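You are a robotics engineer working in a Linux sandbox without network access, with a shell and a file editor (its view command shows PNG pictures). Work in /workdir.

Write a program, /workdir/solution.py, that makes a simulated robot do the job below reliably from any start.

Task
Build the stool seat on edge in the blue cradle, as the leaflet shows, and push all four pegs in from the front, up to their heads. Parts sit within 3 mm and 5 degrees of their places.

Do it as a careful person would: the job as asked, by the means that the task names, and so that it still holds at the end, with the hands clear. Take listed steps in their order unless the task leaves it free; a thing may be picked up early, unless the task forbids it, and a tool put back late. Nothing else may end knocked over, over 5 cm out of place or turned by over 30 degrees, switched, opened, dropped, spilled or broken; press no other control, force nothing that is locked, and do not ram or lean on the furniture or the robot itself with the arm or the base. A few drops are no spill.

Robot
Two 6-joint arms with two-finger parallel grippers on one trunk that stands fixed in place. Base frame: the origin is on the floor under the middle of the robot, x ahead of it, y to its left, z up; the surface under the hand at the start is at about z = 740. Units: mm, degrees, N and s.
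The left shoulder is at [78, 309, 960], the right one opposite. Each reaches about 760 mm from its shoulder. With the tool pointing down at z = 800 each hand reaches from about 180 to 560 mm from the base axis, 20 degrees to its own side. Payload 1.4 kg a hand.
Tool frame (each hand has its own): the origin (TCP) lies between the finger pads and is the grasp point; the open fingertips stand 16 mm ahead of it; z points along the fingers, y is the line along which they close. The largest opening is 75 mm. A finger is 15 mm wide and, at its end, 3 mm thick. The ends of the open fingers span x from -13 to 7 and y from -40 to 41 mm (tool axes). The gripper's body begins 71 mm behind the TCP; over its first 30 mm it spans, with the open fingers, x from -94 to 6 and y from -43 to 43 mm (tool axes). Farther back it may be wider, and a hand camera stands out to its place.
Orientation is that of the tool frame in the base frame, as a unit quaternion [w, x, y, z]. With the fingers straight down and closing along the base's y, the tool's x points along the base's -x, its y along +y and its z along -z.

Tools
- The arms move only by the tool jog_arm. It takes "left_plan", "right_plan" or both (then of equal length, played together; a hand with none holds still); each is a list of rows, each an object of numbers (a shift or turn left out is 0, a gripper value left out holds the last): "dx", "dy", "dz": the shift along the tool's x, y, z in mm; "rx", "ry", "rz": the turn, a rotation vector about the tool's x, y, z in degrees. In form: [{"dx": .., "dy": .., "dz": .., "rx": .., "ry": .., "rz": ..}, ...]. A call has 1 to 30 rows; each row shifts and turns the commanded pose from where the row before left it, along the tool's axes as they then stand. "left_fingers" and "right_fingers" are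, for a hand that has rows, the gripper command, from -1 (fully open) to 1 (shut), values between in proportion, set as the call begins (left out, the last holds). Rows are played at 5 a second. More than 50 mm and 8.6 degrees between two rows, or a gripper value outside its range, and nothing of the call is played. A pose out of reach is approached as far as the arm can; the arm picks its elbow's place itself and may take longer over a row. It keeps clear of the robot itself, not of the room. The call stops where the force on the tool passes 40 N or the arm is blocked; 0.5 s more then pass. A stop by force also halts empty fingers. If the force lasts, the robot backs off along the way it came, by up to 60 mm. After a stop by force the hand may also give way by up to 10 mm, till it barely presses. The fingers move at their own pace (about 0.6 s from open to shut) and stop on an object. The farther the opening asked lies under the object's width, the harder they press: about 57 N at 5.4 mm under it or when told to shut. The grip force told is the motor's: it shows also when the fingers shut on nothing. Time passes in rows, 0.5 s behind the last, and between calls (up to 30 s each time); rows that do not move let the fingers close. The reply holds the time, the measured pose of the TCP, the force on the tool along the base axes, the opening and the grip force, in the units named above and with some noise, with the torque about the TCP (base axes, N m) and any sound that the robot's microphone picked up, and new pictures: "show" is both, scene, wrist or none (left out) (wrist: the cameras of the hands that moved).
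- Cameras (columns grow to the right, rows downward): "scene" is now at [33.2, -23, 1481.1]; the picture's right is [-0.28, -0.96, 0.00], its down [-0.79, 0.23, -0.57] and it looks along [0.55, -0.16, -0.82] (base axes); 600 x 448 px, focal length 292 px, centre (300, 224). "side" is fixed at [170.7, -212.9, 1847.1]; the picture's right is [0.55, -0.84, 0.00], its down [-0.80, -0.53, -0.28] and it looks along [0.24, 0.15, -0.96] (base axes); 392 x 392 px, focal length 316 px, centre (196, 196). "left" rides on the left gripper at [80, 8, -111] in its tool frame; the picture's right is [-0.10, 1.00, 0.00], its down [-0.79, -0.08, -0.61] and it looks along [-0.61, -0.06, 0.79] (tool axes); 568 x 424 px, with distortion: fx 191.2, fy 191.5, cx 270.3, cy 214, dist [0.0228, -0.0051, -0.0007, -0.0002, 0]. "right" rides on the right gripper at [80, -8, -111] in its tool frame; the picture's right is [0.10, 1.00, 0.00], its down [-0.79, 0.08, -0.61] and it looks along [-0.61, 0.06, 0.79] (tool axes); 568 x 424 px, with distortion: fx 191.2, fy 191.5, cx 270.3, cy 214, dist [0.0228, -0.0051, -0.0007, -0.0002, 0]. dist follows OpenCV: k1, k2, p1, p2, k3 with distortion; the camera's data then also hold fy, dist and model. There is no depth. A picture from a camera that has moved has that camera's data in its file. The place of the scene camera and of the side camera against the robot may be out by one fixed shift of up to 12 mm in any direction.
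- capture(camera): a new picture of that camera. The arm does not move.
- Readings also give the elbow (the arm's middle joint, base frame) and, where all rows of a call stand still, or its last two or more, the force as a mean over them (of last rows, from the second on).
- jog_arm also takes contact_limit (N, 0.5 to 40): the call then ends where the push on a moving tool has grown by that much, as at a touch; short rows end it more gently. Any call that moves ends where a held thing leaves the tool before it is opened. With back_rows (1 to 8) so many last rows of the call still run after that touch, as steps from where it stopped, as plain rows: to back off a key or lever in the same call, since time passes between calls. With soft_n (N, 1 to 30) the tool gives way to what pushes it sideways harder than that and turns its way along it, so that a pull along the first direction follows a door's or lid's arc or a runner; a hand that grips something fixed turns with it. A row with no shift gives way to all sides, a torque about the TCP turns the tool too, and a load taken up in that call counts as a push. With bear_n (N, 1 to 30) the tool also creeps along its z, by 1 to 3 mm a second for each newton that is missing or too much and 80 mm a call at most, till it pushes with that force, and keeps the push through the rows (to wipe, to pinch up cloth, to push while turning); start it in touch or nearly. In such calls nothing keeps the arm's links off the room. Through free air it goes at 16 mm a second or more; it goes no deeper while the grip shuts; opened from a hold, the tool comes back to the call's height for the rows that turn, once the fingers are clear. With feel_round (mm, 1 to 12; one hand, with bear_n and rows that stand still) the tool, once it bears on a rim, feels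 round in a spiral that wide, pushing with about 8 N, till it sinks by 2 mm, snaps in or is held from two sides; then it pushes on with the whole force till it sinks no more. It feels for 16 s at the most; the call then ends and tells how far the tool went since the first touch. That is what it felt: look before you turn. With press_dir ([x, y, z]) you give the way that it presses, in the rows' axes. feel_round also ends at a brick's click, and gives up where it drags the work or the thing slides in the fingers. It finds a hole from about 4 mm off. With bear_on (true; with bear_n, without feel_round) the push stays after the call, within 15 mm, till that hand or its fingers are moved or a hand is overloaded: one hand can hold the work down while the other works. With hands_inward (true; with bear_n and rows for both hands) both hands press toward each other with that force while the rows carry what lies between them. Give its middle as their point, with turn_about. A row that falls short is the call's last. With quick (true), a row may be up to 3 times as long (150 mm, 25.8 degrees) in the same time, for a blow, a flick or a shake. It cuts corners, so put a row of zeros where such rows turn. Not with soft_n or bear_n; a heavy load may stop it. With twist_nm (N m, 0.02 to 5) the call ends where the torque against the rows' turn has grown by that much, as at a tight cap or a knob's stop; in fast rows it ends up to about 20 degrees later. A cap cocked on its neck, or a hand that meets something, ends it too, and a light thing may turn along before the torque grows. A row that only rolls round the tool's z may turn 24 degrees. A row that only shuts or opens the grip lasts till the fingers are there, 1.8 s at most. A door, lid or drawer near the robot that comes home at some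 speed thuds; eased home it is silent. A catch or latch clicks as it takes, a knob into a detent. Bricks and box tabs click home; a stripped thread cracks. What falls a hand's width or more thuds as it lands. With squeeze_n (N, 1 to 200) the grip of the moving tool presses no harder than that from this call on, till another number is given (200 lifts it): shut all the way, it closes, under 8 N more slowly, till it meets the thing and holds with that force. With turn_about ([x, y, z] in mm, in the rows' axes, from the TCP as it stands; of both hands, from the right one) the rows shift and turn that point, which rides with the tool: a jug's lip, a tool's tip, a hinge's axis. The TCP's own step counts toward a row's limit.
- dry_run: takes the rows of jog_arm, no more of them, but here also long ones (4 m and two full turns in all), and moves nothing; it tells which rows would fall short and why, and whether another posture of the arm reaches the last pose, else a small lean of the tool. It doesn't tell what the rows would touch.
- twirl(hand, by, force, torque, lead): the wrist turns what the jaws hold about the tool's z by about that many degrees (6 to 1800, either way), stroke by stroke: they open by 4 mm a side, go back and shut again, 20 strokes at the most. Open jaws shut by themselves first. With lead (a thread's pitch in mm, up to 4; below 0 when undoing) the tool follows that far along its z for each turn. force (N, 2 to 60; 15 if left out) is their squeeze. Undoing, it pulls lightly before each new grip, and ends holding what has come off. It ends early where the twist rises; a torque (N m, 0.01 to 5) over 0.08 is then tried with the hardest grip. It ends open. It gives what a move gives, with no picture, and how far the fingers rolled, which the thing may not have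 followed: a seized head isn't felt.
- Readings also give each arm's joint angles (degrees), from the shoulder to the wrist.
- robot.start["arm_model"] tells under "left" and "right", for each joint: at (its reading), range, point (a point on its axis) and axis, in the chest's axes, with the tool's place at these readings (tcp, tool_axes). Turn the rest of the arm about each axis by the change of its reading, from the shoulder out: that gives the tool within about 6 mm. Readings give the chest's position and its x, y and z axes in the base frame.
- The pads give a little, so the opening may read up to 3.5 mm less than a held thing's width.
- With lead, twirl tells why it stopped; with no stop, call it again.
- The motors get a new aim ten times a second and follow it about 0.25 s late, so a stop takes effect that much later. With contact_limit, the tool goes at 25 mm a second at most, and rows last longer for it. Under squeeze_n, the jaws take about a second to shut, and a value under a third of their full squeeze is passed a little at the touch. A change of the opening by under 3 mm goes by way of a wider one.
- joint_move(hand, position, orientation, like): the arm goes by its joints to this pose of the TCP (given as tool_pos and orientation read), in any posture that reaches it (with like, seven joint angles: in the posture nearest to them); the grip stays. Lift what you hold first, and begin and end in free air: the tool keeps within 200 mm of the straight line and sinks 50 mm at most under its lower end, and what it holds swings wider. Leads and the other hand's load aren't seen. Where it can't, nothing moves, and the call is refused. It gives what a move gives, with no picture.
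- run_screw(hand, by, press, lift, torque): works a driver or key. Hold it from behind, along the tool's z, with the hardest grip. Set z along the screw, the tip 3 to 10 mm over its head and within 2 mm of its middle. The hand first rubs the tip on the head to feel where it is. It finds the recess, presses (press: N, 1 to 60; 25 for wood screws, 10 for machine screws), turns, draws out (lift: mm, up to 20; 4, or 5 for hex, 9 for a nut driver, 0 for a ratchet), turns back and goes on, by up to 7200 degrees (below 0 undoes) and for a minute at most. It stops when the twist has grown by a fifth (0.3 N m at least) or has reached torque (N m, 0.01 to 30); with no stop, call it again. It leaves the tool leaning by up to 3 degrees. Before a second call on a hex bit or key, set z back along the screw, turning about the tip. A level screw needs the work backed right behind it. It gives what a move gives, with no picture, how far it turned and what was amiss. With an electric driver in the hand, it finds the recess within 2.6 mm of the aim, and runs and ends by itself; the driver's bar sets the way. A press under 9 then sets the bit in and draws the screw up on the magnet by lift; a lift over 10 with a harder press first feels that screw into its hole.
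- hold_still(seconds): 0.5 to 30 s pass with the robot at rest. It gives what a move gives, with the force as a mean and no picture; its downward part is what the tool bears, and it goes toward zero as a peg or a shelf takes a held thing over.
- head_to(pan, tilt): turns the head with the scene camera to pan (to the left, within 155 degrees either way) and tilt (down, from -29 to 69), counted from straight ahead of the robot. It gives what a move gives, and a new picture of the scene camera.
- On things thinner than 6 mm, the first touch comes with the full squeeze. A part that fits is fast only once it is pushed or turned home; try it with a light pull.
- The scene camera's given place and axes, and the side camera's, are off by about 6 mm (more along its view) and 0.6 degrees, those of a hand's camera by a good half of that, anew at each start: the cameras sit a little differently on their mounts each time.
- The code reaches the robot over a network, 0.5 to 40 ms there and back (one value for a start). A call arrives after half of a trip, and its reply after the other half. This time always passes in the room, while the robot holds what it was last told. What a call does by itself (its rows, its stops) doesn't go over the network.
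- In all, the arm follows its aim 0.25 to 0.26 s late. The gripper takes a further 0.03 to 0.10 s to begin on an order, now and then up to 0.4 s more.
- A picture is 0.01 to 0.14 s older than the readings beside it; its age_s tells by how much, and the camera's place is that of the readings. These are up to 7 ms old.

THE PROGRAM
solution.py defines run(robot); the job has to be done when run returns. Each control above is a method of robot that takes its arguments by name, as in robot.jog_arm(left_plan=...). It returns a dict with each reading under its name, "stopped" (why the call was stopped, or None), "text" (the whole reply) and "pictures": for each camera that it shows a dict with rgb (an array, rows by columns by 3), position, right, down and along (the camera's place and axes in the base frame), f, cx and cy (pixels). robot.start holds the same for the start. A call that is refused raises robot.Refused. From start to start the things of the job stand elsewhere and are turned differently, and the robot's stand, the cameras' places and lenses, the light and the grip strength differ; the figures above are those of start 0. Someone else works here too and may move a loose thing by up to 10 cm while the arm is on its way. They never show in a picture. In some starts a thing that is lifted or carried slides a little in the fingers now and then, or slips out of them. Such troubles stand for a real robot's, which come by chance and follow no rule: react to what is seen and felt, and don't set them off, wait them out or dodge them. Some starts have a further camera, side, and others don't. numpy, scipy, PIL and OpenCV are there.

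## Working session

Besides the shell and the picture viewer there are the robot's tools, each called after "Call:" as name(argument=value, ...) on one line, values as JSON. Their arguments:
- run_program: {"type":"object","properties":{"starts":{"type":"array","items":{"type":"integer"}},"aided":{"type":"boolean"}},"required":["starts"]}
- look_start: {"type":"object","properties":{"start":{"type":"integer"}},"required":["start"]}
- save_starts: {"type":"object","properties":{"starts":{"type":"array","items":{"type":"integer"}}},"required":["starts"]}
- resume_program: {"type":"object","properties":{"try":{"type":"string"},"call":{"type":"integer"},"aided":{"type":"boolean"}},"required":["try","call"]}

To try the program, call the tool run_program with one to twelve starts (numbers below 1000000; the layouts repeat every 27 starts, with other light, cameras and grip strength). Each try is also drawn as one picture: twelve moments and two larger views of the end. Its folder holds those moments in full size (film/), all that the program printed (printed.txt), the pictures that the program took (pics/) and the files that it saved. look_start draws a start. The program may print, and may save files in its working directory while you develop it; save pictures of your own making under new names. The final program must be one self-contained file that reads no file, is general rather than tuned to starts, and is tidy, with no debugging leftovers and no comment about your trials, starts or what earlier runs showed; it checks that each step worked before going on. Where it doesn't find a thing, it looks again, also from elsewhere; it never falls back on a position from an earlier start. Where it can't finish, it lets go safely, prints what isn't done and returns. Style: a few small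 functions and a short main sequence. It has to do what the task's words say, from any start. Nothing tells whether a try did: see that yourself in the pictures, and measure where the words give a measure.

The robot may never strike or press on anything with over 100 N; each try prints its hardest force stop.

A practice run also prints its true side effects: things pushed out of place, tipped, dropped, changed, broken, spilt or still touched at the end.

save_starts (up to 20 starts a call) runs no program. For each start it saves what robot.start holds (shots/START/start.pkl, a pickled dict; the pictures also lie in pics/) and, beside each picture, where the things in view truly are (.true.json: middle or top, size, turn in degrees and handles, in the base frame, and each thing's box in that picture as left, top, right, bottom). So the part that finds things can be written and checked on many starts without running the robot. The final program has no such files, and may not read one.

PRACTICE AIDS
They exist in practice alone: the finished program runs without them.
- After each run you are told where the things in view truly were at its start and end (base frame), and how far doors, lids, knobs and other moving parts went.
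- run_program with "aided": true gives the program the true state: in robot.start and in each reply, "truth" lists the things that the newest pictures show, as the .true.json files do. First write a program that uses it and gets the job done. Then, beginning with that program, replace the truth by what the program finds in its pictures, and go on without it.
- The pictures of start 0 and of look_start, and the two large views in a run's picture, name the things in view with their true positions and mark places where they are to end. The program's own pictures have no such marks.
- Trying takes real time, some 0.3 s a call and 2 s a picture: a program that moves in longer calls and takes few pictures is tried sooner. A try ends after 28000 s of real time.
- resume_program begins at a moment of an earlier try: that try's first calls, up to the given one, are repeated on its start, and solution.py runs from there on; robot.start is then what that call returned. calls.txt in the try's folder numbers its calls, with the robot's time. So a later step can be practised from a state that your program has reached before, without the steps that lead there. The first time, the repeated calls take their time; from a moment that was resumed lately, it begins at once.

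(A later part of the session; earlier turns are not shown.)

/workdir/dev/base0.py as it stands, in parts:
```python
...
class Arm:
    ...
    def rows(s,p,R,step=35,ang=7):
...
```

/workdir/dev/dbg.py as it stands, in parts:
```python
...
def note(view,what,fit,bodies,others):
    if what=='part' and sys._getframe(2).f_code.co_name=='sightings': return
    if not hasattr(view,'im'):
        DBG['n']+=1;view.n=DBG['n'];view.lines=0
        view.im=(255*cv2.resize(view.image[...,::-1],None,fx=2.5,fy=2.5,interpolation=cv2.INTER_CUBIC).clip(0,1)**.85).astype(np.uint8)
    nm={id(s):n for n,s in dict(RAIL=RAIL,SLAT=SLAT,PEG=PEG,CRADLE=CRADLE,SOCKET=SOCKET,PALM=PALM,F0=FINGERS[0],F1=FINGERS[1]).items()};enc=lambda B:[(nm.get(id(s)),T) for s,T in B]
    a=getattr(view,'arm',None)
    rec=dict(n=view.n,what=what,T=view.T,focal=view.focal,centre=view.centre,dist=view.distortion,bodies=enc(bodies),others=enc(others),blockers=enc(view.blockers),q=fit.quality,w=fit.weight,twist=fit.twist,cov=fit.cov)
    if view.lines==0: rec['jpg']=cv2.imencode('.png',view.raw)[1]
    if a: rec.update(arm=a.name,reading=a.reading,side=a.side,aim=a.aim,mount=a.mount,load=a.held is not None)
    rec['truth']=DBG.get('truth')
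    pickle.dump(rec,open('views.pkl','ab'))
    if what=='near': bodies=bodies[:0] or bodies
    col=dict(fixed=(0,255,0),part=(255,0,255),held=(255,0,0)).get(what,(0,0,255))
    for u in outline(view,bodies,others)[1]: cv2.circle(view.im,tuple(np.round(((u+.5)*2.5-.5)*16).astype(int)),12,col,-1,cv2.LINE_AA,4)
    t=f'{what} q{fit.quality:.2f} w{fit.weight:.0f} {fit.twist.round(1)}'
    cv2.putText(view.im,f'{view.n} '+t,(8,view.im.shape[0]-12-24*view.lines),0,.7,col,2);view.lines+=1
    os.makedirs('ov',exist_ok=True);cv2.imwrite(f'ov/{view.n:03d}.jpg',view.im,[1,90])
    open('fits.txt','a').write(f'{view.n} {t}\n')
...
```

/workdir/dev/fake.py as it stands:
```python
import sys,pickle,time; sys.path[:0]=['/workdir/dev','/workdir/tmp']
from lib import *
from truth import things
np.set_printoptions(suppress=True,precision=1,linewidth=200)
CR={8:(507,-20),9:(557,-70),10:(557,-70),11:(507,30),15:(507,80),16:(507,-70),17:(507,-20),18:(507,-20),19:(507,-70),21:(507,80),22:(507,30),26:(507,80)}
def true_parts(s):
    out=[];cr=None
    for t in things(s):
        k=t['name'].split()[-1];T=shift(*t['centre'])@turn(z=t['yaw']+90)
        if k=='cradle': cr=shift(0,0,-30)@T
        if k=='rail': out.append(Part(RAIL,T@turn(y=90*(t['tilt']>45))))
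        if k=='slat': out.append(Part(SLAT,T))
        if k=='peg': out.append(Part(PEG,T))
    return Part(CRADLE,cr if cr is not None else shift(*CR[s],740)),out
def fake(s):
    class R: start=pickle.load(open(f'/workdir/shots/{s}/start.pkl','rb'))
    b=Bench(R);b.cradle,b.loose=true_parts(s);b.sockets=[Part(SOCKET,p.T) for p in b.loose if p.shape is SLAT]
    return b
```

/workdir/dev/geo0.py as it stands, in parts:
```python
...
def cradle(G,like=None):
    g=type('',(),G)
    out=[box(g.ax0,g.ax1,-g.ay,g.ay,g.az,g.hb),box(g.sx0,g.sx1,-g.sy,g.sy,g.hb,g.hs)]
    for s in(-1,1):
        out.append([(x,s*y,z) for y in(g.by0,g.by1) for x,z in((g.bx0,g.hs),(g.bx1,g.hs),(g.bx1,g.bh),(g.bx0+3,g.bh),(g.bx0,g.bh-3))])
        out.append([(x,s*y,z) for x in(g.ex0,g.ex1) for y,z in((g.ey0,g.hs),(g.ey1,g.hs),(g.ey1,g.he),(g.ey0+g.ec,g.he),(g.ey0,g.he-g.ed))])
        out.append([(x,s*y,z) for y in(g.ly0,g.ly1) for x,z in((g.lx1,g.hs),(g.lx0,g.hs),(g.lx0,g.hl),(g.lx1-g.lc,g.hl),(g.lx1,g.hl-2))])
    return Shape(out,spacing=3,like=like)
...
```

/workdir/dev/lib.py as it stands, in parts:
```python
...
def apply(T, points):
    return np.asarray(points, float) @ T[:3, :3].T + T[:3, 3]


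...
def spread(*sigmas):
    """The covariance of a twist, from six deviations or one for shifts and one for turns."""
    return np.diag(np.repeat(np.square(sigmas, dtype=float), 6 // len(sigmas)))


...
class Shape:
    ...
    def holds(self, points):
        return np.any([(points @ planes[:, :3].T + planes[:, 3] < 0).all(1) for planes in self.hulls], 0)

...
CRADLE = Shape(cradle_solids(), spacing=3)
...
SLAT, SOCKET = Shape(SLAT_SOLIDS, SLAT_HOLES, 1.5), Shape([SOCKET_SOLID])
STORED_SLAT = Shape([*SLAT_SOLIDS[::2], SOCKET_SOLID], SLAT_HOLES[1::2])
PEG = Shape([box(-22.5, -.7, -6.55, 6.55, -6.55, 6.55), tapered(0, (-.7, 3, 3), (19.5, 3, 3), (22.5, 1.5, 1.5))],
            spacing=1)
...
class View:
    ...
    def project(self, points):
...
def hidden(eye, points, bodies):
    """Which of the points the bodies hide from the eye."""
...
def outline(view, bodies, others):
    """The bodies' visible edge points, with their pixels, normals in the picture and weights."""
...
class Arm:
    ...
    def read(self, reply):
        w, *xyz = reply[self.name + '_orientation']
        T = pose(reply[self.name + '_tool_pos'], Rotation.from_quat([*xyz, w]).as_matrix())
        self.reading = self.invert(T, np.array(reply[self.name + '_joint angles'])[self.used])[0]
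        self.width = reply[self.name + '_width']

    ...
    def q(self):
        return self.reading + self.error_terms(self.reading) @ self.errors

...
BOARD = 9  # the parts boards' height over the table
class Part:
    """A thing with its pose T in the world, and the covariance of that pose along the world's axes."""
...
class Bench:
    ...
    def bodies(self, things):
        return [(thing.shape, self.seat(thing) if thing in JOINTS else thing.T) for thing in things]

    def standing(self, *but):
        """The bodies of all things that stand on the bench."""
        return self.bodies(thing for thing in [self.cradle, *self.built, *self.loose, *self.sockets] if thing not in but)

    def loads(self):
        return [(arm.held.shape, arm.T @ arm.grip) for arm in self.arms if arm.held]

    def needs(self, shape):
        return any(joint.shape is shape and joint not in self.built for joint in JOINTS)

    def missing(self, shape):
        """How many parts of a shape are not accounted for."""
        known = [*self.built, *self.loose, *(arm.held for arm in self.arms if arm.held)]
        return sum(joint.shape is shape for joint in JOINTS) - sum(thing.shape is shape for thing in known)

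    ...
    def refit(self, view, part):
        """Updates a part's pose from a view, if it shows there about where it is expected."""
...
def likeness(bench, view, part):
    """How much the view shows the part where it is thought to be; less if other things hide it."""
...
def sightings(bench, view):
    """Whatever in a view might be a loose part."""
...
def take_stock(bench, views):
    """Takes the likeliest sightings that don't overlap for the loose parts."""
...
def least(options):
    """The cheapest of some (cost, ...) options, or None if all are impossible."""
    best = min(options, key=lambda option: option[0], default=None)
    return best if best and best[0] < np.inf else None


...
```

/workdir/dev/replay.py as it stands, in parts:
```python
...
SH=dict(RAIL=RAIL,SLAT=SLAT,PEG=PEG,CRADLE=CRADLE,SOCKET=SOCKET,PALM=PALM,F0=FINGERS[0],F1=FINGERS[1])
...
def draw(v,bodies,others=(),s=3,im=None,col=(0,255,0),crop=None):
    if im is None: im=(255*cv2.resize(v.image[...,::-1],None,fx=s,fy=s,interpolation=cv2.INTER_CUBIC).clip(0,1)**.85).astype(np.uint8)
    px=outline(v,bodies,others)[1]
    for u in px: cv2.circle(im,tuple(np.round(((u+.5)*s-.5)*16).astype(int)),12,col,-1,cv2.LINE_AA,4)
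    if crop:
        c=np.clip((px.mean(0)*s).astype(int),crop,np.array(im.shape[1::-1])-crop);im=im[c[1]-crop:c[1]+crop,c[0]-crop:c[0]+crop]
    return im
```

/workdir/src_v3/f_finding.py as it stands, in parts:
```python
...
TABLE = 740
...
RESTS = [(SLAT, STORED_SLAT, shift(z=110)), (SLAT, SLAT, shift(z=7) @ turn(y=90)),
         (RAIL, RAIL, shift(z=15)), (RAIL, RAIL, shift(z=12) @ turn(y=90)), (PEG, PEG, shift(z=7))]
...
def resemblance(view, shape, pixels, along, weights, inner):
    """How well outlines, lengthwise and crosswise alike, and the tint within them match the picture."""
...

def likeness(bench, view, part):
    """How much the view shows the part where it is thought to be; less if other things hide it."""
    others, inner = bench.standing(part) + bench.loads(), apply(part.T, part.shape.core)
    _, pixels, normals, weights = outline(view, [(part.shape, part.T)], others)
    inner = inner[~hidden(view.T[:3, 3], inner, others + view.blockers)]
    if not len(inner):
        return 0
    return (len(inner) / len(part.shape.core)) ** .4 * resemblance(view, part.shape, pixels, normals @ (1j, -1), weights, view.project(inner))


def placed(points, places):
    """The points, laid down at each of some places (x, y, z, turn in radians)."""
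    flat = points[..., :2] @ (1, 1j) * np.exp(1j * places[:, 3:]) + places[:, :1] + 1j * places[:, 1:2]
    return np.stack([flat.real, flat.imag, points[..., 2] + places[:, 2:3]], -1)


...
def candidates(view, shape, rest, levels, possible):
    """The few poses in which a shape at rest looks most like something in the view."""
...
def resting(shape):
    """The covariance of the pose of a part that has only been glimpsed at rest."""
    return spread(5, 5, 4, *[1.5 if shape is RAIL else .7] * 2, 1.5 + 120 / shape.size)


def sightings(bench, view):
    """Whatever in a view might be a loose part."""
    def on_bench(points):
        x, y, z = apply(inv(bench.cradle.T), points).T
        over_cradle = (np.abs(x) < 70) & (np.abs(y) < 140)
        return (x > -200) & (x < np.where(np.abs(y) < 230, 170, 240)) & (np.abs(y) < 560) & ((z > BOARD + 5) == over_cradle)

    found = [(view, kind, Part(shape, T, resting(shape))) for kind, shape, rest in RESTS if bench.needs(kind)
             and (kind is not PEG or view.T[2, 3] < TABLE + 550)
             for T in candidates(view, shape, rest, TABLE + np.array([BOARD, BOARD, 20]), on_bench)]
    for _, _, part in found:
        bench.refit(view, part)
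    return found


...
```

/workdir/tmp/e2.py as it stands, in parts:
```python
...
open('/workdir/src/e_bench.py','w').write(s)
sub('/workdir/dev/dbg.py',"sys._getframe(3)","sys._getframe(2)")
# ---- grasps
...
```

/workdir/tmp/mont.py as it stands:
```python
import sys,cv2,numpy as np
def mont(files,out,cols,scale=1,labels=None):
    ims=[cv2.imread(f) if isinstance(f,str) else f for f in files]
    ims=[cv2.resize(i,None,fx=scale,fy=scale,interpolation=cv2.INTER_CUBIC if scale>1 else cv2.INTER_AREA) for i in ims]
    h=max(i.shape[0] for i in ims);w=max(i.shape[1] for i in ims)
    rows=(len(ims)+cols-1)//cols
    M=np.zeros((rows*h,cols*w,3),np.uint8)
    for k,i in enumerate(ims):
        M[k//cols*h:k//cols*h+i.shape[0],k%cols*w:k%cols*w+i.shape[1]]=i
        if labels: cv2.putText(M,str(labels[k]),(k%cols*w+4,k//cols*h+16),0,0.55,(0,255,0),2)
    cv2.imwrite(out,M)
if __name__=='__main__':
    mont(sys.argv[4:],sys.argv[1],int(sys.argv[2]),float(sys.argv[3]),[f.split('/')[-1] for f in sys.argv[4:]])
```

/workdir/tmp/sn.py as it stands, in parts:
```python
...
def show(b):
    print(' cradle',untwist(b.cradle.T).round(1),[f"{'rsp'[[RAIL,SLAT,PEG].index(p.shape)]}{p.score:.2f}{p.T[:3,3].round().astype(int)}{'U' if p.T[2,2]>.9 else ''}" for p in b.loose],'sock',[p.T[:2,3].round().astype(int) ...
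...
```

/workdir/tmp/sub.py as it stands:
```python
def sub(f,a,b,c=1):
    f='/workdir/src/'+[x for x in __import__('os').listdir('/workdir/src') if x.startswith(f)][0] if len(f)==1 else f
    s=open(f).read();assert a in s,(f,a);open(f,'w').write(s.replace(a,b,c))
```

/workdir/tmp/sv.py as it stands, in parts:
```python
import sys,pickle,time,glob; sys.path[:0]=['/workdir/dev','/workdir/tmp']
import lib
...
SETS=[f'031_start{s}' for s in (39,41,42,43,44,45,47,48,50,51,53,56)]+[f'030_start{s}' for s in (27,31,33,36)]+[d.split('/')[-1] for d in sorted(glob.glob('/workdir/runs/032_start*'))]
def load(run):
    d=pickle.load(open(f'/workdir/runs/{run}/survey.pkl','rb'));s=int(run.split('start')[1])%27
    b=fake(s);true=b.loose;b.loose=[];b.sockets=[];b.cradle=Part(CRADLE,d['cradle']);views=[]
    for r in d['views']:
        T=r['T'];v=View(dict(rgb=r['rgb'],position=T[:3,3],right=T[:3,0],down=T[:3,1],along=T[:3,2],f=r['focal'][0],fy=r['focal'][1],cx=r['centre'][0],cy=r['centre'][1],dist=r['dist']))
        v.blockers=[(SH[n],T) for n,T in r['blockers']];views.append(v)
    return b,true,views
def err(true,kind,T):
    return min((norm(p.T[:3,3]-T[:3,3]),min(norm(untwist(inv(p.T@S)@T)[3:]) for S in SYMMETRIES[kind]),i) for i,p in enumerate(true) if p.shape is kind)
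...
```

```bash
cd /workdir; export OMP_NUM_THREADS=1 OPENBLAS_NUM_THREADS=1; python3 - <<'E'
s=open('tmp/sv.py').read()
s=s.replace("""b=fake(s);true=b.loose;b.loose=[];b.sockets=[];b.cradle=Part(CRADLE,d['cradle']);views=[]""","""b=fake(s);true=b.loose;b.loose=[];b.sockets=[];views=[]
    for p in true: p.T=d['cradle']@inv(b.cradle.T)@p.T
    b.cradle=Part(CRADLE,d['cradle'])""")
s=s.replace("    return b,true,views","""    f=f'/workdir/tmp/cache_{run}.pkl'
    if not os.path.exists(f): pickle.dump([[(NM[id(k)],NM[id(p.shape)],p.T,p.cov) for _,k,p in sightings(b,v)] for v in views],open(f,'wb'))
    for v,L in zip(views,pickle.load(open(f,'rb'))): v.sightings=[(v,SH[k],Part(SH[n],T,c)) for k,n,T,c in L]
    return b,true,views""").replace("import sys,","import os,sys,")
open('tmp/sv.py','w').write(s)
E
cat > tmp/sv2.py <<'E'
from sv import *
def multi(b,views,part):
    out=[]
    for v in views:
        if part.shape is PEG and v is views[0]: out.append((0,0));continue
        tw=Part(part.shape,part.T,part.cov+spread(2,.5));b.refit(v,tw)
        out.append((likeness(b,v,tw),outline(v,[(tw.shape,tw.T)],b.standing())[3].sum()))
    return out
def job(run):
    b,true,views=load(run);take_stock(b,views);found=b.loose;socks=b.sockets;rows=[]
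    for k,v in enumerate(views):
        for _,kind,p in v.sightings:
            b.loose=[q for q in found if not q.shape.holds(apply(inv(q.T)@p.T,p.shape.core)).any() and not(q.shape is kind and norm((q.T-p.T)[:3,3])<12)]
            b.sockets=[q for q in socks if norm((q.T-p.T)[:2,3])>25]
            sc=likeness(b,v,p)
            if sc>.22: rows.append(dict(run=run,k=k,kind=NM[id(p.shape)],sc=sc,e=err(true,kind,p.T),m=multi(b,views,p),free=len(b.loose)==len(found),T=p.T))
    return rows
if __name__=='__main__':
    from multiprocessing import Pool
    pickle.dump(sum(Pool(2).map(job,SETS),[]),open('/workdir/tmp/rows.pkl','wb'))
E
cd tmp; time python3 sv2.py; python3 - <<'E'
import pickle,numpy as np
R=pickle.load(open('/workdir/tmp/rows.pkl','rb'))
for r in R:
    m=np.array(r['m']);r['sup']=np.average(m[:,0],weights=m[:,1]+1e-6);r['ok']=r['e'][0]<12 and r['e'][1]<14
for kind in('STORED','SLAT','RAIL','PEG'):
    for ok in(1,0):
        X=[r for r in R if r['kind']==kind and r['ok']==ok]
        if X: print(kind,ok,len(X),'own',np.percentile([r['sc'] for r in X],[0,10,50,90,100]).round(2),'sup',np.percentile([r['sup'] for r in X],[0,10,50,90,100]).round(2))
for r in R:
    if not r['ok'] and r['sc']>.33 and (r['sup']>.27 or r['free']): print(r['run'][-2:],r['k'],r['kind'],round(r['sc'],2),round(r['sup'],2),np.round(r['e'][:2]),'free'*r['free'],' '.join(f'{a:.2f}/{w:.0f}' for a,w in r['m'] if w))
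E
```

```text
STORED 1 130 own [0.22 0.42 0.56 0.66 0.69] sup [0.23 0.39 0.53 0.63 0.74]
STORED 0 164 own [0.22 0.23 0.29 0.38 0.54] sup [0.01 0.05 0.09 0.21 0.49]
SLAT 0 109 own [0.22 0.22 0.25 0.31 0.43] sup [0.01 0.06 0.11 0.17 0.25]
RAIL 1 90 own [0.23 0.33 0.59 0.79 0.9 ] sup [0.31 0.45 0.56 0.67 0.69]
RAIL 0 275 own [0.22 0.23 0.3  0.42 0.58] sup [0.03 0.07 0.18 0.29 0.42]
PEG 1 133 own [0.24 0.33 0.48 0.67 0.82] sup [0.19 0.3  0.41 0.55 0.69]
PEG 0 97 own [0.22 0.24 0.3  0.44 0.78] sup [0.03 0.08 0.22 0.34 0.55]
39 0 STORED 0.34 0.26 [836.  67.] free 0.34/77 0.23/236
39 0 STORED 0.38 0.27 [823.  71.] free 0.38/81 0.24/248
39 0 RAIL 0.38 0.29 [ 4. 90.]  0.37/47 0.36/104 0.08/40 0.25/90
39 2 STORED 0.42 0.07 [69. 18.] free 0.03/83 0.02/88 0.42/95 0.00/329
39 2 RAIL 0.33 0.29 [ 1. 88.]  0.14/59 0.34/251 0.03/14
39 2 PEG 0.45 0.33 [ 23. 179.]  0.45/36 0.08/19 0.37/28
39 3 PEG 0.51 0.27 [ 23. 179.]  0.21/25 0.10/31 0.51/34 0.00/4
39 4 RAIL 0.5 0.31 [71.  3.]  0.00/56 0.15/65 0.50/151
39 4 PEG 0.37 0.32 [ 23. 179.]  0.45/35 0.00/19 0.37/28
41 0 SLAT 0.36 0.14 [675. 114.] free 0.36/63 0.01/91 0.00/16
41 0 RAIL 0.34 0.29 [30.  1.]  0.34/102 0.26/196
41 0 RAIL 0.48 0.35 [ 8. 90.]  0.48/69 0.35/137 0.00/22
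41 2 RAIL 0.51 0.34 [31.  3.]  0.11/95 0.51/230 0.06/63
41 4 RAIL 0.5 0.29 [72.  2.]  0.23/63 0.00/45 0.31/226 0.18/218 0.50/157
41 4 PEG 0.46 0.39 [ 23. 180.]  0.27/26 0.46/39
42 0 RAIL 0.37 0.28 [32.  1.]  0.36/77 0.31/248 0.09/178 0.36/228
42 0 RAIL 0.58 0.36 [13.  1.]  0.57/80 0.58/125 0.22/137 0.22/202
42 0 RAIL 0.41 0.3 [ 5. 89.]  0.40/59 0.37/152 0.17/164 0.34/165
42 0 RAIL 0.43 0.29 [17. 89.]  0.42/60 0.34/171 0.07/179 0.42/162
42 2 RAIL 0.43 0.32 [ 2. 90.]  0.44/60 0.45/149 0.16/163 0.32/170
42 2 PEG 0.46 0.34 [ 23. 180.]  0.47/35 0.19/27 0.31/25
42 3 STORED 0.43 0.21 [797.  22.] free 0.11/106 0.00/46 0.43/60 0.25/185
42 3 STORED 0.34 0.12 [742.  25.] free 0.00/106 0.00/106 0.34/64 0.17/256
42 3 STORED 0.33 0.07 [741.  28.] free 0.00/107 0.00/101 0.32/52 0.07/215
42 3 PEG 0.45 0.32 [ 23. 179.]  0.28/21 0.45/35 0.21/39
42 4 STORED 0.38 0.22 [819.  41.] free 0.17/71 0.00/16 0.00/51 0.38/112
42 4 STORED 0.36 0.18 [802.  38.] free 0.12/67 0.00/26 0.00/61 0.36/113
42 4 STORED 0.36 0.26 [841.  41.] free 0.22/71 0.00/7 0.11/38 0.36/111
42 4 RAIL 0.43 0.29 [10. 88.]  0.25/60 0.38/157 0.10/170 0.42/164
42 4 RAIL 0.33 0.18 [135.  50.] free 0.17/48 0.14/54 0.00/31 0.33/56
43 2 STORED 0.35 0.05 [71. 24.] free 0.00/90 0.01/203 0.35/85 0.00/246 0.06/71
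44 0 RAIL 0.47 0.4 [ 7. 89.]  0.45/42 0.49/121 0.27/107
44 2 STORED 0.33 0.18 [23. 26.] free 0.11/66 0.15/95 0.33/71 0.15/162
44 2 RAIL 0.44 0.32 [ 4. 86.]  0.35/65 0.00/2 0.45/187 0.22/257
44 2 RAIL 0.41 0.31 [ 5. 90.]  0.27/43 0.39/123 0.21/88
44 3 PEG 0.44 0.29 [ 23. 177.]  0.27/15 0.00/17 0.45/35
45 0 STORED 0.33 0.16 [810.  30.] free 0.33/49 0.19/160 0.00/32 0.05/81
45 0 RAIL 0.38 0.35 [34.  1.]  0.38/70 0.30/203 0.37/258
45 0 RAIL 0.48 0.36 [10. 89.]  0.48/54 0.32/96 0.25/114 0.44/127
45 1 PEG 0.49 0.3 [ 24. 180.]  0.49/38 0.00/14 0.32/44 0.00/15
45 2 STORED 0.45 0.18 [15.  2.] free 0.37/73 0.00/188 0.45/71 0.27/239 0.00/90
45 2 STORED 0.37 0.11 [64.  4.] free 0.07/69 0.05/234 0.37/62 0.07/193 0.32/55
45 2 STORED 0.35 0.09 [62.  3.] free 0.00/71 0.04/281 0.35/77 0.03/277 0.27/85
45 2 STORED 0.34 0.1 [57.  4.] free 0.03/66 0.02/165 0.32/70 0.03/223 0.33/76
45 2 SLAT 0.37 0.17 [175.  90.] free 0.05/42 0.04/110 0.37/99 0.04/161 0.34/106
45 4 STORED 0.34 0.1 [59.  6.] free 0.05/65 0.06/220 0.35/59 0.03/187 0.34/52
45 4 STORED 0.38 0.1 [56.  1.] free 0.02/66 0.04/219 0.32/71 0.02/239 0.36/81
45 4 SLAT 0.35 0.12 [138.  90.] free 0.04/40 0.02/234 0.31/90 0.05/191 0.35/99
45 4 RAIL 0.43 0.29 [ 3. 89.]  0.41/53 0.34/96 0.06/126 0.42/123
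45 4 PEG 0.35 0.09 [106.   2.] free 0.00/18 0.23/8 0.00/25 0.35/10
47 0 STORED 0.33 0.12 [851.  33.] free 0.33/65 0.02/116 0.04/85 0.15/161
47 0 RAIL 0.35 0.14 [149. 112.] free 0.35/44 0.12/107 0.00/59
47 2 PEG 0.45 0.36 [ 23. 179.]  0.45/44 0.25/48 0.43/26
47 3 STORED 0.34 0.17 [768.  71.] free 0.06/84 0.00/24 0.34/144 0.08/132
47 3 STORED 0.39 0.12 [796.  80.] free 0.07/91 0.00/113 0.40/123 0.02/191
47 3 SLAT 0.37 0.25 [543.  91.] free 0.16/39 0.21/177 0.38/166 0.15/118
47 3 RAIL 0.39 0.1 [284. 117.] free 0.00/40 0.04/85 0.39/45 0.06/79
47 3 PEG 0.4 0.39 [ 24. 180.]  0.45/27 0.40/57 0.33/41
47 4 STORED 0.35 0.14 [78. 11.] free 0.07/53 0.00/15 0.04/117 0.35/81
47 4 SLAT 0.33 0.18 [166.  90.] free 0.11/55 0.06/160 0.00/1 0.13/189 0.33/202
47 4 RAIL 0.41 0.14 [839.  92.] free 0.00/49 0.00/8 0.02/37 0.41/46
47 4 PEG 0.43 0.35 [ 23. 180.]  0.43/45 0.24/48 0.43/26
48 0 RAIL 0.35 0.33 [71.  1.]  0.35/105 0.31/218 0.35/194
48 0 RAIL 0.44 0.28 [ 5. 89.]  0.43/55 0.33/105 0.02/61 0.31/136
48 1 PEG 0.49 0.3 [ 23. 180.]  0.48/35 0.28/55 0.16/37
48 4 STORED 0.38 0.2 [847.  50.] free 0.09/70 0.06/46 0.00/28 0.38/109
48 4 STORED 0.38 0.18 [832.  49.] free 0.06/70 0.00/50 0.00/33 0.38/112
48 4 STORED 0.34 0.15 [814.  40.] free 0.04/75 0.00/54 0.00/43 0.34/123
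48 4 RAIL 0.34 0.28 [ 9. 90.]  0.44/55 0.23/96 0.08/61 0.34/140
50 0 RAIL 0.44 0.42 [ 8. 90.]  0.43/46 0.43/112 0.42/124
50 2 STORED 0.54 0.49 [13.  5.]  0.46/34 0.59/74 0.51/60 0.00/9 0.46/114
50 2 STORED 0.39 0.12 [52. 29.] free 0.03/89 0.02/155 0.39/70 0.00/101 0.33/85
50 2 RAIL 0.35 0.35 [68.  7.]  0.13/73 0.35/148 0.43/188
50 2 RAIL 0.46 0.42 [ 3. 90.]  0.41/47 0.44/112 0.42/137
50 4 STORED 0.34 0.12 [53. 24.] free 0.02/78 0.00/120 0.24/88 0.06/204 0.35/111
50 4 RAIL 0.43 0.34 [11. 90.]  0.45/50 0.19/106 0.42/124
51 2 PEG 0.43 0.27 [ 23. 178.]  0.43/29 0.11/19 0.24/46
51 4 STORED 0.35 0.16 [788.  28.] free 0.07/36 0.04/42 0.00/94 0.35/126
53 1 PEG 0.39 0.28 [ 23. 178.]  0.39/26 0.00/2 0.24/65
53 3 PEG 0.33 0.34 [ 22. 177.]  0.38/26 0.00/2 0.33/66
53 4 RAIL 0.37 0.3 [ 7. 90.]  0.57/51 0.28/106 0.23/232 0.37/95
56 3 STORED 0.37 0.05 [758.  24.] free 0.00/62 0.00/97 0.37/53 0.00/189
56 3 RAIL 0.51 0.27 [73.  1.]  0.19/114 0.19/200 0.51/135 0.26/228
56 3 RAIL 0.54 0.31 [ 5. 90.]  0.03/77 0.28/182 0.54/153 0.27/177
56 4 RAIL 0.35 0.3 [ 3. 89.]  0.00/76 0.28/190 0.39/152 0.35/180
27 1 STORED 0.42 0.29 [21. 73.]  0.21/55 0.42/48 0.38/90 0.14/94 0.33/126
27 3 STORED 0.38 0.03 [592.  72.] free 0.00/76 0.00/106 0.37/30 0.00/207
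27 3 STORED 0.35 0.01 [606.  50.] free 0.00/38 0.00/158 0.35/13 0.00/183
27 4 STORED 0.33 0.15 [52. 27.] free 0.00/76 0.00/102 0.28/83 0.13/240 0.33/101
27 4 PEG 0.36 0.15 [134.  91.] free 0.00/29 0.36/22
31 0 RAIL 0.38 0.28 [ 6. 90.]  0.38/54 0.30/88 0.20/143 0.32/129
31 3 STORED 0.35 0.04 [721.  18.] free 0.00/107 0.01/154 0.35/73 0.00/314
31 3 PEG 0.46 0.29 [ 22. 179.]  0.27/40 0.46/31 0.00/14
31 4 STORED 0.49 0.29 [41.  2.]  0.00/97 0.42/172 0.34/83
33 0 RAIL 0.39 0.28 [ 8. 89.]  0.39/76 0.17/145 0.36/122 0.26/183
33 2 STORED 0.35 0.08 [80. 35.] free 0.00/98 0.00/71 0.35/74 0.00/83 0.08/57
33 2 STORED 0.37 0.09 [682.   2.] free 0.03/86 0.03/147 0.37/62 0.02/58
33 4 STORED 0.4 0.16 [23. 24.] free 0.08/70 0.11/217 0.14/143 0.39/83
33 4 SLAT 0.35 0.09 [135.  92.] free 0.09/76 0.00/81 0.02/143 0.35/70
36 1 STORED 0.42 0.1 [714.  27.] free 0.03/65 0.42/51 0.01/127
36 1 STORED 0.35 0.07 [624.  32.] free 0.00/63 0.35/62 0.00/98 0.05/282
36 1 PEG 0.36 0.55 [ 23. 179.]  0.36/27 0.76/24
36 2 RAIL 0.56 0.32 [72.  1.]  0.32/51 0.00/36 0.56/143 0.03/76
36 2 PEG 0.39 0.17 [121. 156.] free 0.00/2 0.39/12 0.00/17 0.29/5
36 3 SLAT 0.43 0.11 [803.  90.] free 0.00/41 0.00/19 0.00/127 0.43/68
36 3 PEG 0.78 0.55 [ 24. 178.]  0.36/26 0.78/22
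real	4m54.375s
user	9m30.802s
sys	0m4.785s
```

```bash
cd /workdir; export OMP_NUM_THREADS=1 OPENBLAS_NUM_THREADS=1; python3 - <<'E'
s=open('src/f_finding.py').read()
a=s.index('def likeness(');b=s.index('def placed(')
s=s[:a]+'''def likeness(bench, view, part):
    """How much the view shows the part where it is thought to be, and how much of it should show."""
    others, inner = bench.standing(part) + bench.loads(), apply(part.T, part.shape.core)
    _, pixels, normals, weights = outline(view, [(part.shape, part.T)], others)
    inner = inner[~hidden(view.T[:3, 3], inner, others + view.blockers)]
    if not len(inner):
        return 0, 1e-3
    score = resemblance(view, part.shape, pixels, normals @ (1j, -1), weights, view.project(inner))
    return score * (len(inner) / len(part.shape.core)) ** .4, weights.sum() + 1e-3


'''+s[b:]
a=s.index("    found = [(view, kind, Part(");
s=s[:a]+'''    found = [Sighting(kind, shape, T) for kind, shape, rest in RESTS
             if bench.needs(kind) and (kind is not PEG or view.T[2, 3] < TABLE + 550)
             for T in candidates(view, shape, rest, TABLE + np.array([BOARD, BOARD, 20]), on_bench)]
    for sighting in found:
        bench.refit(view, sighting)
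    return [sighting for sighting in found if likeness(bench, view, sighting)[0] > .2]


def take_stock(bench, views):
    """Takes those sightings for the loose parts that all views bear out best, and that don't overlap."""
    bench.sockets = [socket for socket in bench.sockets if all(norm((part.T - socket.T)[:3, 3]) > 25 for part in bench.loose)]
    bench.loose, options = [], []
    for view in views:
        view.sightings = sightings(bench, view) if view.sightings is None else view.sightings
        options += view.sightings
    while True:
        taken = bench.bodies([bench.cradle, *bench.built, *bench.loose])
        options = [option for option in options if bench.missing(option.kind) > 0 and not any(
            shape.holds(apply(inv(T) @ option.T, option.shape.core)).any() for shape, T in taken)]
        best = least((-score - .2 * (option.shape is STORED_SLAT), option, part) for option in options
                     for score, part in [option.support(bench, views)] if score > .29)
        if not best:
            return
        _, option, part = best
        options.remove(option)
        bench.loose.append(Part(option.kind, part.T, part.cov))
        bench.loose[-1].score = -best[0] - .2 * (part.shape is STORED_SLAT)  #dbg
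        if option.shape is STORED_SLAT:
            bench.sockets.append(Part(SOCKET, part.T))
'''
s=s.replace('''def sightings(bench, view):''','''class Sighting(Part):
    """Something that might be a loose part of some kind."""

    def __init__(self, kind, shape, T):
        super().__init__(shape, T, resting(shape))
        self.kind, self.fitted = kind, {}

    def support(self, bench, views):
        """Its mean likeness in the views, and the part as the most telling of them shows it."""
        for view in views:
            if view not in self.fitted:
                self.fitted[view] = Part(self.shape, self.T, self.cov + spread(2, .5))
                bench.refit(view, self.fitted[view])
        scores, weights = np.transpose([likeness(bench, view, self.fitted[view]) for view in views])
        return np.average(scores, weights=weights), self.fitted[views[np.argmax(scores * weights)]]


def sightings(bench, view):''')
open('src/f_finding.py','w').write(s)
s=open('tmp/sv.py').read()
s=s.replace("[[(NM[id(k)],NM[id(p.shape)],p.T,p.cov) for _,k,p in sightings(b,v)] for v in views]","[[(NM[id(p.kind)],NM[id(p.shape)],p.T,p.cov) for p in sightings(b,v)] for v in views]")
s=s.replace("v.sightings=[(v,SH[k],Part(SH[n],T,c)) for k,n,T,c in L]","""
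        v.sightings=[Sighting(SH[k],SH[n],T) for k,n,T,c in L]
        for x,l in zip(v.sightings,L): x.cov=l[3]
        v.sightings=[x for x in v.sightings if likeness(b,v,x)[0]>.2]""")
open('tmp/sv.py','w').write(s)
s=open('dev/dbg.py').read()
s=s.replace("co_name=='sightings'","co_name in('sightings','support')")
open('dev/dbg.py','w').write(s)
E
PYTHONPATH=tmp python3 - <<'E'
from sub import sub
sub('h',"round(likeness(bench, view, part), 2)","round(likeness(bench, view, part)[0], 2)")
E
python3 dev/build.py dbg; time python3 tmp/sv.py | grep -v "^   [4] "
```

```text
39 
   1 1s r0.29/10,1 r0.60/1,1 s0.55/1,1 s0.55/2,3 s0.57/3,1 MISS pppp 
   3 6s p0.48/1,1 p0.58/2,0 r0.54/1,2 r0.65/1,1 s0.43/3,1 s0.46/2,3 s0.53/4,2 MISS pp 
   5 7s p0.30/2,0 p0.45/2,0 p0.49/1,1 p0.53/2,1 r0.53/1,2 r0.61/1,1 s0.39/1,1 s0.42/3,1 s0.45/4,3
41 
   1 1s r0.60/2,1 r0.74/1,1 s0.52/3,2 s0.57/2,3 s0.57/3,2 MISS pppp 
   3 3s p0.36/2,0 p0.45/2,0 r0.65/2,1 r0.66/1,3 s0.36/2,3 s0.44/3,2 s0.53/4,2 MISS pp 
   5 7s p0.33/1,0 p0.35/3,1 p0.52/2,0 r0.58/2,1 r0.62/1,3 s0.49/2,2 s0.50/4,2 s0.52/4,2 MISS p
42 
   1 1s r0.57/12,1 r0.70/2,3 s0.52/3,2 s0.53/3,3 s0.63/3,1 MISS pppp 
   3 4s p0.41/1,2 p0.45/2,1 p0.46/2,0 p0.59/3,1 r0.59/7,1 r0.74/1,2 s0.45/2,2 s0.52/3,2 s0.63/4,1 
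   5 12s p0.35/1,2 p0.43/2,1 p0.50/1,1 p0.53/3,1 r0.45/5,2 r0.68/3,2 s0.52/4,1 s0.54/3,2 s0.56/3,2
43 
   1 1s r0.51/5,0 r0.57/3,2 s0.40/4,10 s0.49/2,2 s0.62/5,1 MISS pppp 
   3 5s p0.33/2,1 p0.37/2,1 p0.42/2,1 r0.57/2,1 r0.63/3,1 s0.41/3,2 s0.46/3,2 s0.62/5,1 MISS p 
   5 7s p0.29/2,1 p0.33/1,0 p0.38/2,0 r0.53/3,1 r0.56/2,1 s0.42/3,2 s0.49/3,3 s0.55/5,1 MISS p
44 
   1 1s r0.54/4,1 r0.57/1,1 s0.41/2,3 s0.46/2,9 s0.62/3,1 MISS pppp 
   3 6s p0.33/2,0 r0.68/2,2 r0.69/0,6 s0.50/4,1 s0.55/7,1 s0.62/4,1 MISS ppp 
   5 10s p0.31/3,1 p0.37/1,1 p0.37/3,4 p0.44/2,0 r0.65/0,6 r0.67/4,1 s0.52/3,2 s0.54/2,2 s0.62/4,2
45 
   1 1s r0.50/2,1 r0.55/2,2 s0.54/3,4 s0.54/3,4 s0.55/3,2 MISS pppp 
   3 6s p0.32/1,2 p0.34/2,1 p0.36/2,1 p0.46/1,1 r0.59/1,3 r0.62/1,2 s0.51/2,2 s0.51/4,3 s0.60/4,2 
   5 15s p0.34/1,0 p0.38/2,1 p0.40/2,0 p0.41/1,1 r0.60/1,3 r0.62/0,2 s0.53/4,3 s0.55/3,2 s0.61/5,2
47 
   1 1s r0.40/8,1 r0.69/3,1 s0.54/1,2 s0.56/3,2 s0.57/5,2 MISS pppp 
   3 5s p0.31/1,0 p0.54/2,1 p0.54/2,1 p0.58/2,1 r0.44/5,1 r0.55/4,2 s0.48/1,2 s0.52/3,2 s0.57/5,2 
   5 13s p0.37/2,1 p0.50/2,1 p0.53/2,1 p0.56/2,1 r0.44/7,2 r0.48/4,2 s0.39/5,2 s0.52/1,2 s0.55/2,2
48 
   1 1s r0.61/1,2 r0.67/1,1 s0.45/2,1 s0.51/2,2 s0.60/3,1 MISS pppp 
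   3 4s p0.42/2,1 p0.46/2,1 p0.50/2,0 p0.62/1,1 r0.61/2,2 r0.71/1,1 s0.49/2,2 s0.52/3,3 s0.55/3,1 
   5 9s p0.39/1,1 p0.43/2,0 p0.50/1,0 p0.50/2,1 r0.61/1,1 r0.61/3,1 s0.51/5,1 s0.60/3,2 s0.62/2,2
50 
   1 1s r0.60/0,1 r0.60/1,1 s0.44/3,2 s0.48/2,1 s0.61/2,1 MISS pppp 
   3 5s p0.32/3,12 p0.36/2,2 p0.42/2,0 r0.61/2,1 r0.77/4,2 s0.46/4,2 s0.51/2,3 s0.64/5,2 MISS p 
   5 11s p0.32/1,0 p0.38/2,1 p0.40/2,1 r0.67/1,2 r0.69/4,2 s0.51/4,2 s0.54/5,2 s0.66/4,2 MISS p
51 
   1 1s r0.52/1,1 r0.57/1,1 s0.42/2,2 s0.42/3,6 s0.57/2,1 MISS pppp 
   3 4s p0.52/1,0 p0.52/1,1 p0.66/2,0 r0.63/1,2 r0.72/1,1 s0.74/5,2 MISS ssp 
   5 8s p0.37/2,1 p0.42/1,0 p0.45/1,0 p0.50/2,1 r0.53/1,1 r0.54/1,2 s0.37/1,2 s0.37/3,3 s0.74/5,2
53 
   1 1s r0.56/11,2 r0.67/2,1 s0.54/2,2 s0.54/3,2 s0.59/4,2 MISS pppp 
   3 3s p0.32/2,3 p0.35/4,9 p0.59/2,0 r0.62/1,2 r0.74/1,2 s0.29/2,2 s0.32/3,2 s0.51/4,1 MISS p 
   5 10s p0.34/3,0 p0.35/1,1 p0.35/2,7 p0.56/2,1 r0.52/1,2 r0.58/1,2 s0.34/3,1 s0.42/4,1 s0.52/3,2
56 
   1 1s r0.34/4,1 r0.54/8,1 s0.51/3,2 s0.53/2,1 s0.58/3,1 MISS pppp 
   3 6s p0.31/1,0 p0.40/2,0 p0.41/1,1 r0.49/4,1 r0.55/5,6 s0.54/9,2 s0.58/4,2 s0.62/4,1 MISS p 
   5 15s p0.36/2,1 p0.41/1,0 p0.42/2,0 p0.47/2,0 r0.45/4,6 r0.61/4,1 s0.55/3,2 s0.57/3,2 s0.59/4,1
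27 
   1 1s r0.30/2,1 r0.39/3,1 s0.47/1,1 s0.50/4,1 s0.53/2,1 MISS pppp 
   3 7s p0.29/2,1 p0.51/2,1 r0.58/1,2 r0.59/1,1 s0.32/1,1 s0.50/3,2 s0.54/3,2 MISS pp 
   5 11s p0.31/1,0 p0.41/2,1 p0.51/1,1 r0.45/1,1 r0.51/1,2 s0.42/1,2 s0.47/3,2 s0.52/2,2 MISS p
31 
   1 1s r0.49/7,4 r0.68/1,1 s0.55/2,2 s0.59/2,1 s0.67/2,1 MISS pppp 
   3 5s p0.38/1,0 p0.42/4,1 p0.44/2,0 p0.46/1,1 r0.37/7,3 r0.73/1,1 s0.40/2,2 s0.50/2,1 s0.68/5,1 
   5 9s p0.39/1,0 p0.39/1,0 p0.43/2,0 p0.50/2,0 r0.32/7,3 r0.65/1,2 s0.48/13,2 s0.48/3,2 s0.65/5,1
33 
   1 1s r0.46/1,3 r0.52/2,4 s0.50/5,8 s0.54/3,1 s0.59/3,1 MISS pppp 
   3 7s p0.30/2,0 p0.32/2,1 p0.39/2,0 p0.42/1,0 r0.53/1,1 r0.73/1,5 s0.50/3,4 s0.59/3,1 s0.65/4,2 
   5 11s p0.32/2,0 p0.36/1,1 p0.43/1,0 r0.56/1,1 r0.63/1,5 s0.54/2,2 s0.55/3,1 s0.61/4,2 MISS p
36 
   1 1s r0.41/2,2 r0.45/1,1 s0.48/3,1 s0.49/3,1 s0.49/4,2 MISS pppp 
   3 8s p0.32/1,1 p0.54/1,0 r0.54/3,1 r0.61/2,1 s0.30/4,2 s0.37/3,2 s0.64/4,2 MISS pp 
   5 12s p0.32/1,1 p0.37/2,0 p0.40/1,0 p0.65/1,1 r0.44/3,1 r0.45/2,1 s0.32/6,3 s0.64/4,2 MISS s
real	3m15.677s
user	6m15.269s
sys	0m0.394s
```

```bash
cd /workdir; export OMP_NUM_THREADS=1 OPENBLAS_NUM_THREADS=1; python3 - <<'E'
import pickle,numpy as np
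R=pickle.load(open('/workdir/tmp/rows.pkl','rb'))
for nv in (3,5):
  for name,f in dict(sup=lambda s,w:np.average(s,weights=w+1e-6),mx=lambda s,w:s.max(),blend=lambda s,w:(s.max()+np.average(s,weights=w+1e-6))/2,
     sq=lambda s,w:np.sqrt(np.average(s**2,weights=w+1e-6)),sqs=lambda s,w:np.sqrt(np.average(s**2,weights=np.sqrt(w)+1e-6)),sups=lambda s,w:np.average(s,weights=np.sqrt(w)+1e-6),
     top2=lambda s,w:np.sort(s)[-1]+.5*np.sort(s)[-2],add=lambda s,w:np.sqrt((s**2).sum())).items():
    out=[]
    for kind in(('STORED','SLAT'),('RAIL',),('PEG',)):
        T={};F=[];N={}
        for r in R:
            if r['kind'] not in kind or r['k']>=nv: continue
            m=np.array(r['m'])[:nv];sc=f(m[:,0],m[:,1]);key=(r['run'],r['e'][2])
            if r['e'][0]<12 and r['e'][1]<14: T[key]=max(T.get(key,0),sc)
            elif r['free']: F.append(sc)
            elif r['e'][0]<80: N[key]=max(N.get(key,0),sc)
        t=np.sort(list(T.values()));F=np.sort(F)
        out.append(f"T{t[[0,1,2,5]].round(2)} F{F[-3:].round(2)} wrong {sum(N[k]>T.get(k,0) for k in N)}")
    print(nv,name,*out)
for r in R:
    if r['run'][-2:] in('51','36') and r['kind']=='STORED' and r['e'][0]<12: print(r['run'][-2:],r['k'],r['e'][2],' '.join(f'{a:.2f}/{w:.0f}' for a,w in r['m']))
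E
cd tmp; python3 - <<'E'
from sv import *
ims=[]
for run,k in(('031_start51',1),('030_start36',3),('030_start36',1),('031_start43',1)):
    b,true,views=load(run);v=views[k];im=None
    for p in true: im=draw(v,[(p.shape,p.T)],[(q.shape,q.T) for q in true if q is not p],s=2,im=im)
    cv2.imwrite(f'/tmp/a{len(ims)}.png',im);ims.append(f'/tmp/a{len(ims)}.png')
E
cd ..; python3 tmp/mont.py /tmp/m.png 2 0.8 /tmp/a0.png /tmp/a1.png /tmp/a2.png /tmp/a3.png
```

```text
3 sup T[0.19 0.29 0.3  0.36] F[0.27 0.27 0.27] wrong 0 T[0.37 0.44 0.49 0.54] F[0.17 0.19 0.22] wrong 0 T[0.13 0.14 0.16 0.25] F[0.35] wrong 0
3 mx T[0.43 0.44 0.47 0.49] F[0.42 0.42 0.45] wrong 1 T[0.46 0.49 0.54 0.6 ] F[0.32 0.32 0.35] wrong 0 T[0.26 0.3  0.3  0.31] F[0.39] wrong 0
3 blend T[0.33 0.37 0.4  0.44] F[0.3  0.31 0.33] wrong 1 T[0.43 0.45 0.52 0.58] F[0.22 0.24 0.27] wrong 0 T[0.22 0.23 0.24 0.29] F[0.37] wrong 0
3 sq T[0.3  0.32 0.34 0.39] F[0.28 0.29 0.29] wrong 0 T[0.39 0.44 0.5  0.56] F[0.2  0.22 0.22] wrong 0 T[0.2  0.22 0.22 0.26] F[0.37] wrong 0
3 sqs T[0.29 0.33 0.34 0.4 ] F[0.28 0.3  0.31] wrong 0 T[0.39 0.44 0.5  0.54] F[0.19 0.22 0.24] wrong 0 T[0.21 0.22 0.22 0.27] F[0.34] wrong 0
3 sups T[0.18 0.29 0.31 0.36] F[0.26 0.27 0.29] wrong 0 T[0.38 0.44 0.5  0.5 ] F[0.18 0.21 0.21] wrong 0 T[0.14 0.16 0.18 0.24] F[0.29] wrong 0
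3 top2 T[0.47 0.55 0.57 0.61] F[0.47 0.5  0.63] wrong 1 T[0.63 0.66 0.75 0.8 ] F[0.35 0.36 0.41] wrong 0 T[0.3  0.3  0.31 0.35] F[0.39] wrong 0
3 add T[0.47 0.49 0.52 0.57] F[0.42 0.45 0.58] wrong 0 T[0.57 0.61 0.67 0.72] F[0.33 0.33 0.37] wrong 0 T[0.3  0.3  0.31 0.35] F[0.39] wrong 0
5 sup T[0.31 0.34 0.35 0.39] F[0.26 0.26 0.27] wrong 0 T[0.32 0.43 0.44 0.45] F[0.2  0.21 0.22] wrong 0 T[0.19 0.24 0.24 0.3 ] F[0.09 0.15 0.17] wrong 0
5 mx T[0.45 0.47 0.49 0.53] F[0.43 0.43 0.45] wrong 1 T[0.49 0.5  0.59 0.63] F[0.35 0.39 0.41] wrong 0 T[0.32 0.36 0.37 0.42] F[0.35 0.36 0.39] wrong 1
5 blend T[0.4  0.42 0.44 0.45] F[0.32 0.32 0.33] wrong 0 T[0.41 0.47 0.52 0.57] F[0.26 0.26 0.27] wrong 0 T[0.29 0.3  0.31 0.38] F[0.22 0.26 0.28] wrong 0
5 sq T[0.36 0.37 0.4  0.42] F[0.27 0.28 0.28] wrong 0 T[0.34 0.44 0.47 0.5 ] F[0.22 0.22 0.23] wrong 0 T[0.26 0.27 0.29 0.32] F[0.16 0.24 0.25] wrong 0
5 sqs T[0.36 0.38 0.38 0.39] F[0.27 0.28 0.3 ] wrong 0 T[0.34 0.43 0.45 0.48] F[0.22 0.22 0.23] wrong 0 T[0.26 0.27 0.27 0.34] F[0.19 0.24 0.26] wrong 0
5 sups T[0.29 0.3  0.32 0.35] F[0.24 0.27 0.29] wrong 0 T[0.32 0.39 0.42 0.43] F[0.2  0.21 0.22] wrong 0 T[0.21 0.22 0.23 0.28] F[0.12 0.17 0.18] wrong 0
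5 top2 T[0.67 0.68 0.7  0.71] F[0.55 0.56 0.63] wrong 0 T[0.64 0.73 0.75 0.88] F[0.42 0.42 0.43] wrong 0 T[0.47 0.52 0.53 0.59] F[0.36 0.46 0.54] wrong 0
5 add T[0.62 0.68 0.68 0.74] F[0.51 0.51 0.64] wrong 0 T[0.68 0.69 0.82 0.91] F[0.41 0.41 0.48] wrong 0 T[0.5  0.52 0.54 0.54] F[0.36 0.41 0.49] wrong 0
51 0 2 0.57/59 0.77/334 0.00/0 0.00/0 0.00/0
51 0 4 0.44/33 0.27/17 0.00/0 0.45/138 0.30/77
51 0 3 0.43/38 0.24/66 0.00/0 0.49/155 0.00/10
36 0 2 0.49/83 0.67/349 0.00/0 0.00/0 0.00/0
36 0 4 0.49/48 0.20/29 0.16/42 0.44/213 0.36/26
36 0 3 0.49/64 0.39/149 0.00/0 0.00/77 0.00/0
36 1 2 0.49/83 0.67/348 0.00/0 0.00/0 0.00/0
36 4 4 0.47/45 0.27/28 0.16/43 0.44/211 0.37/26
```

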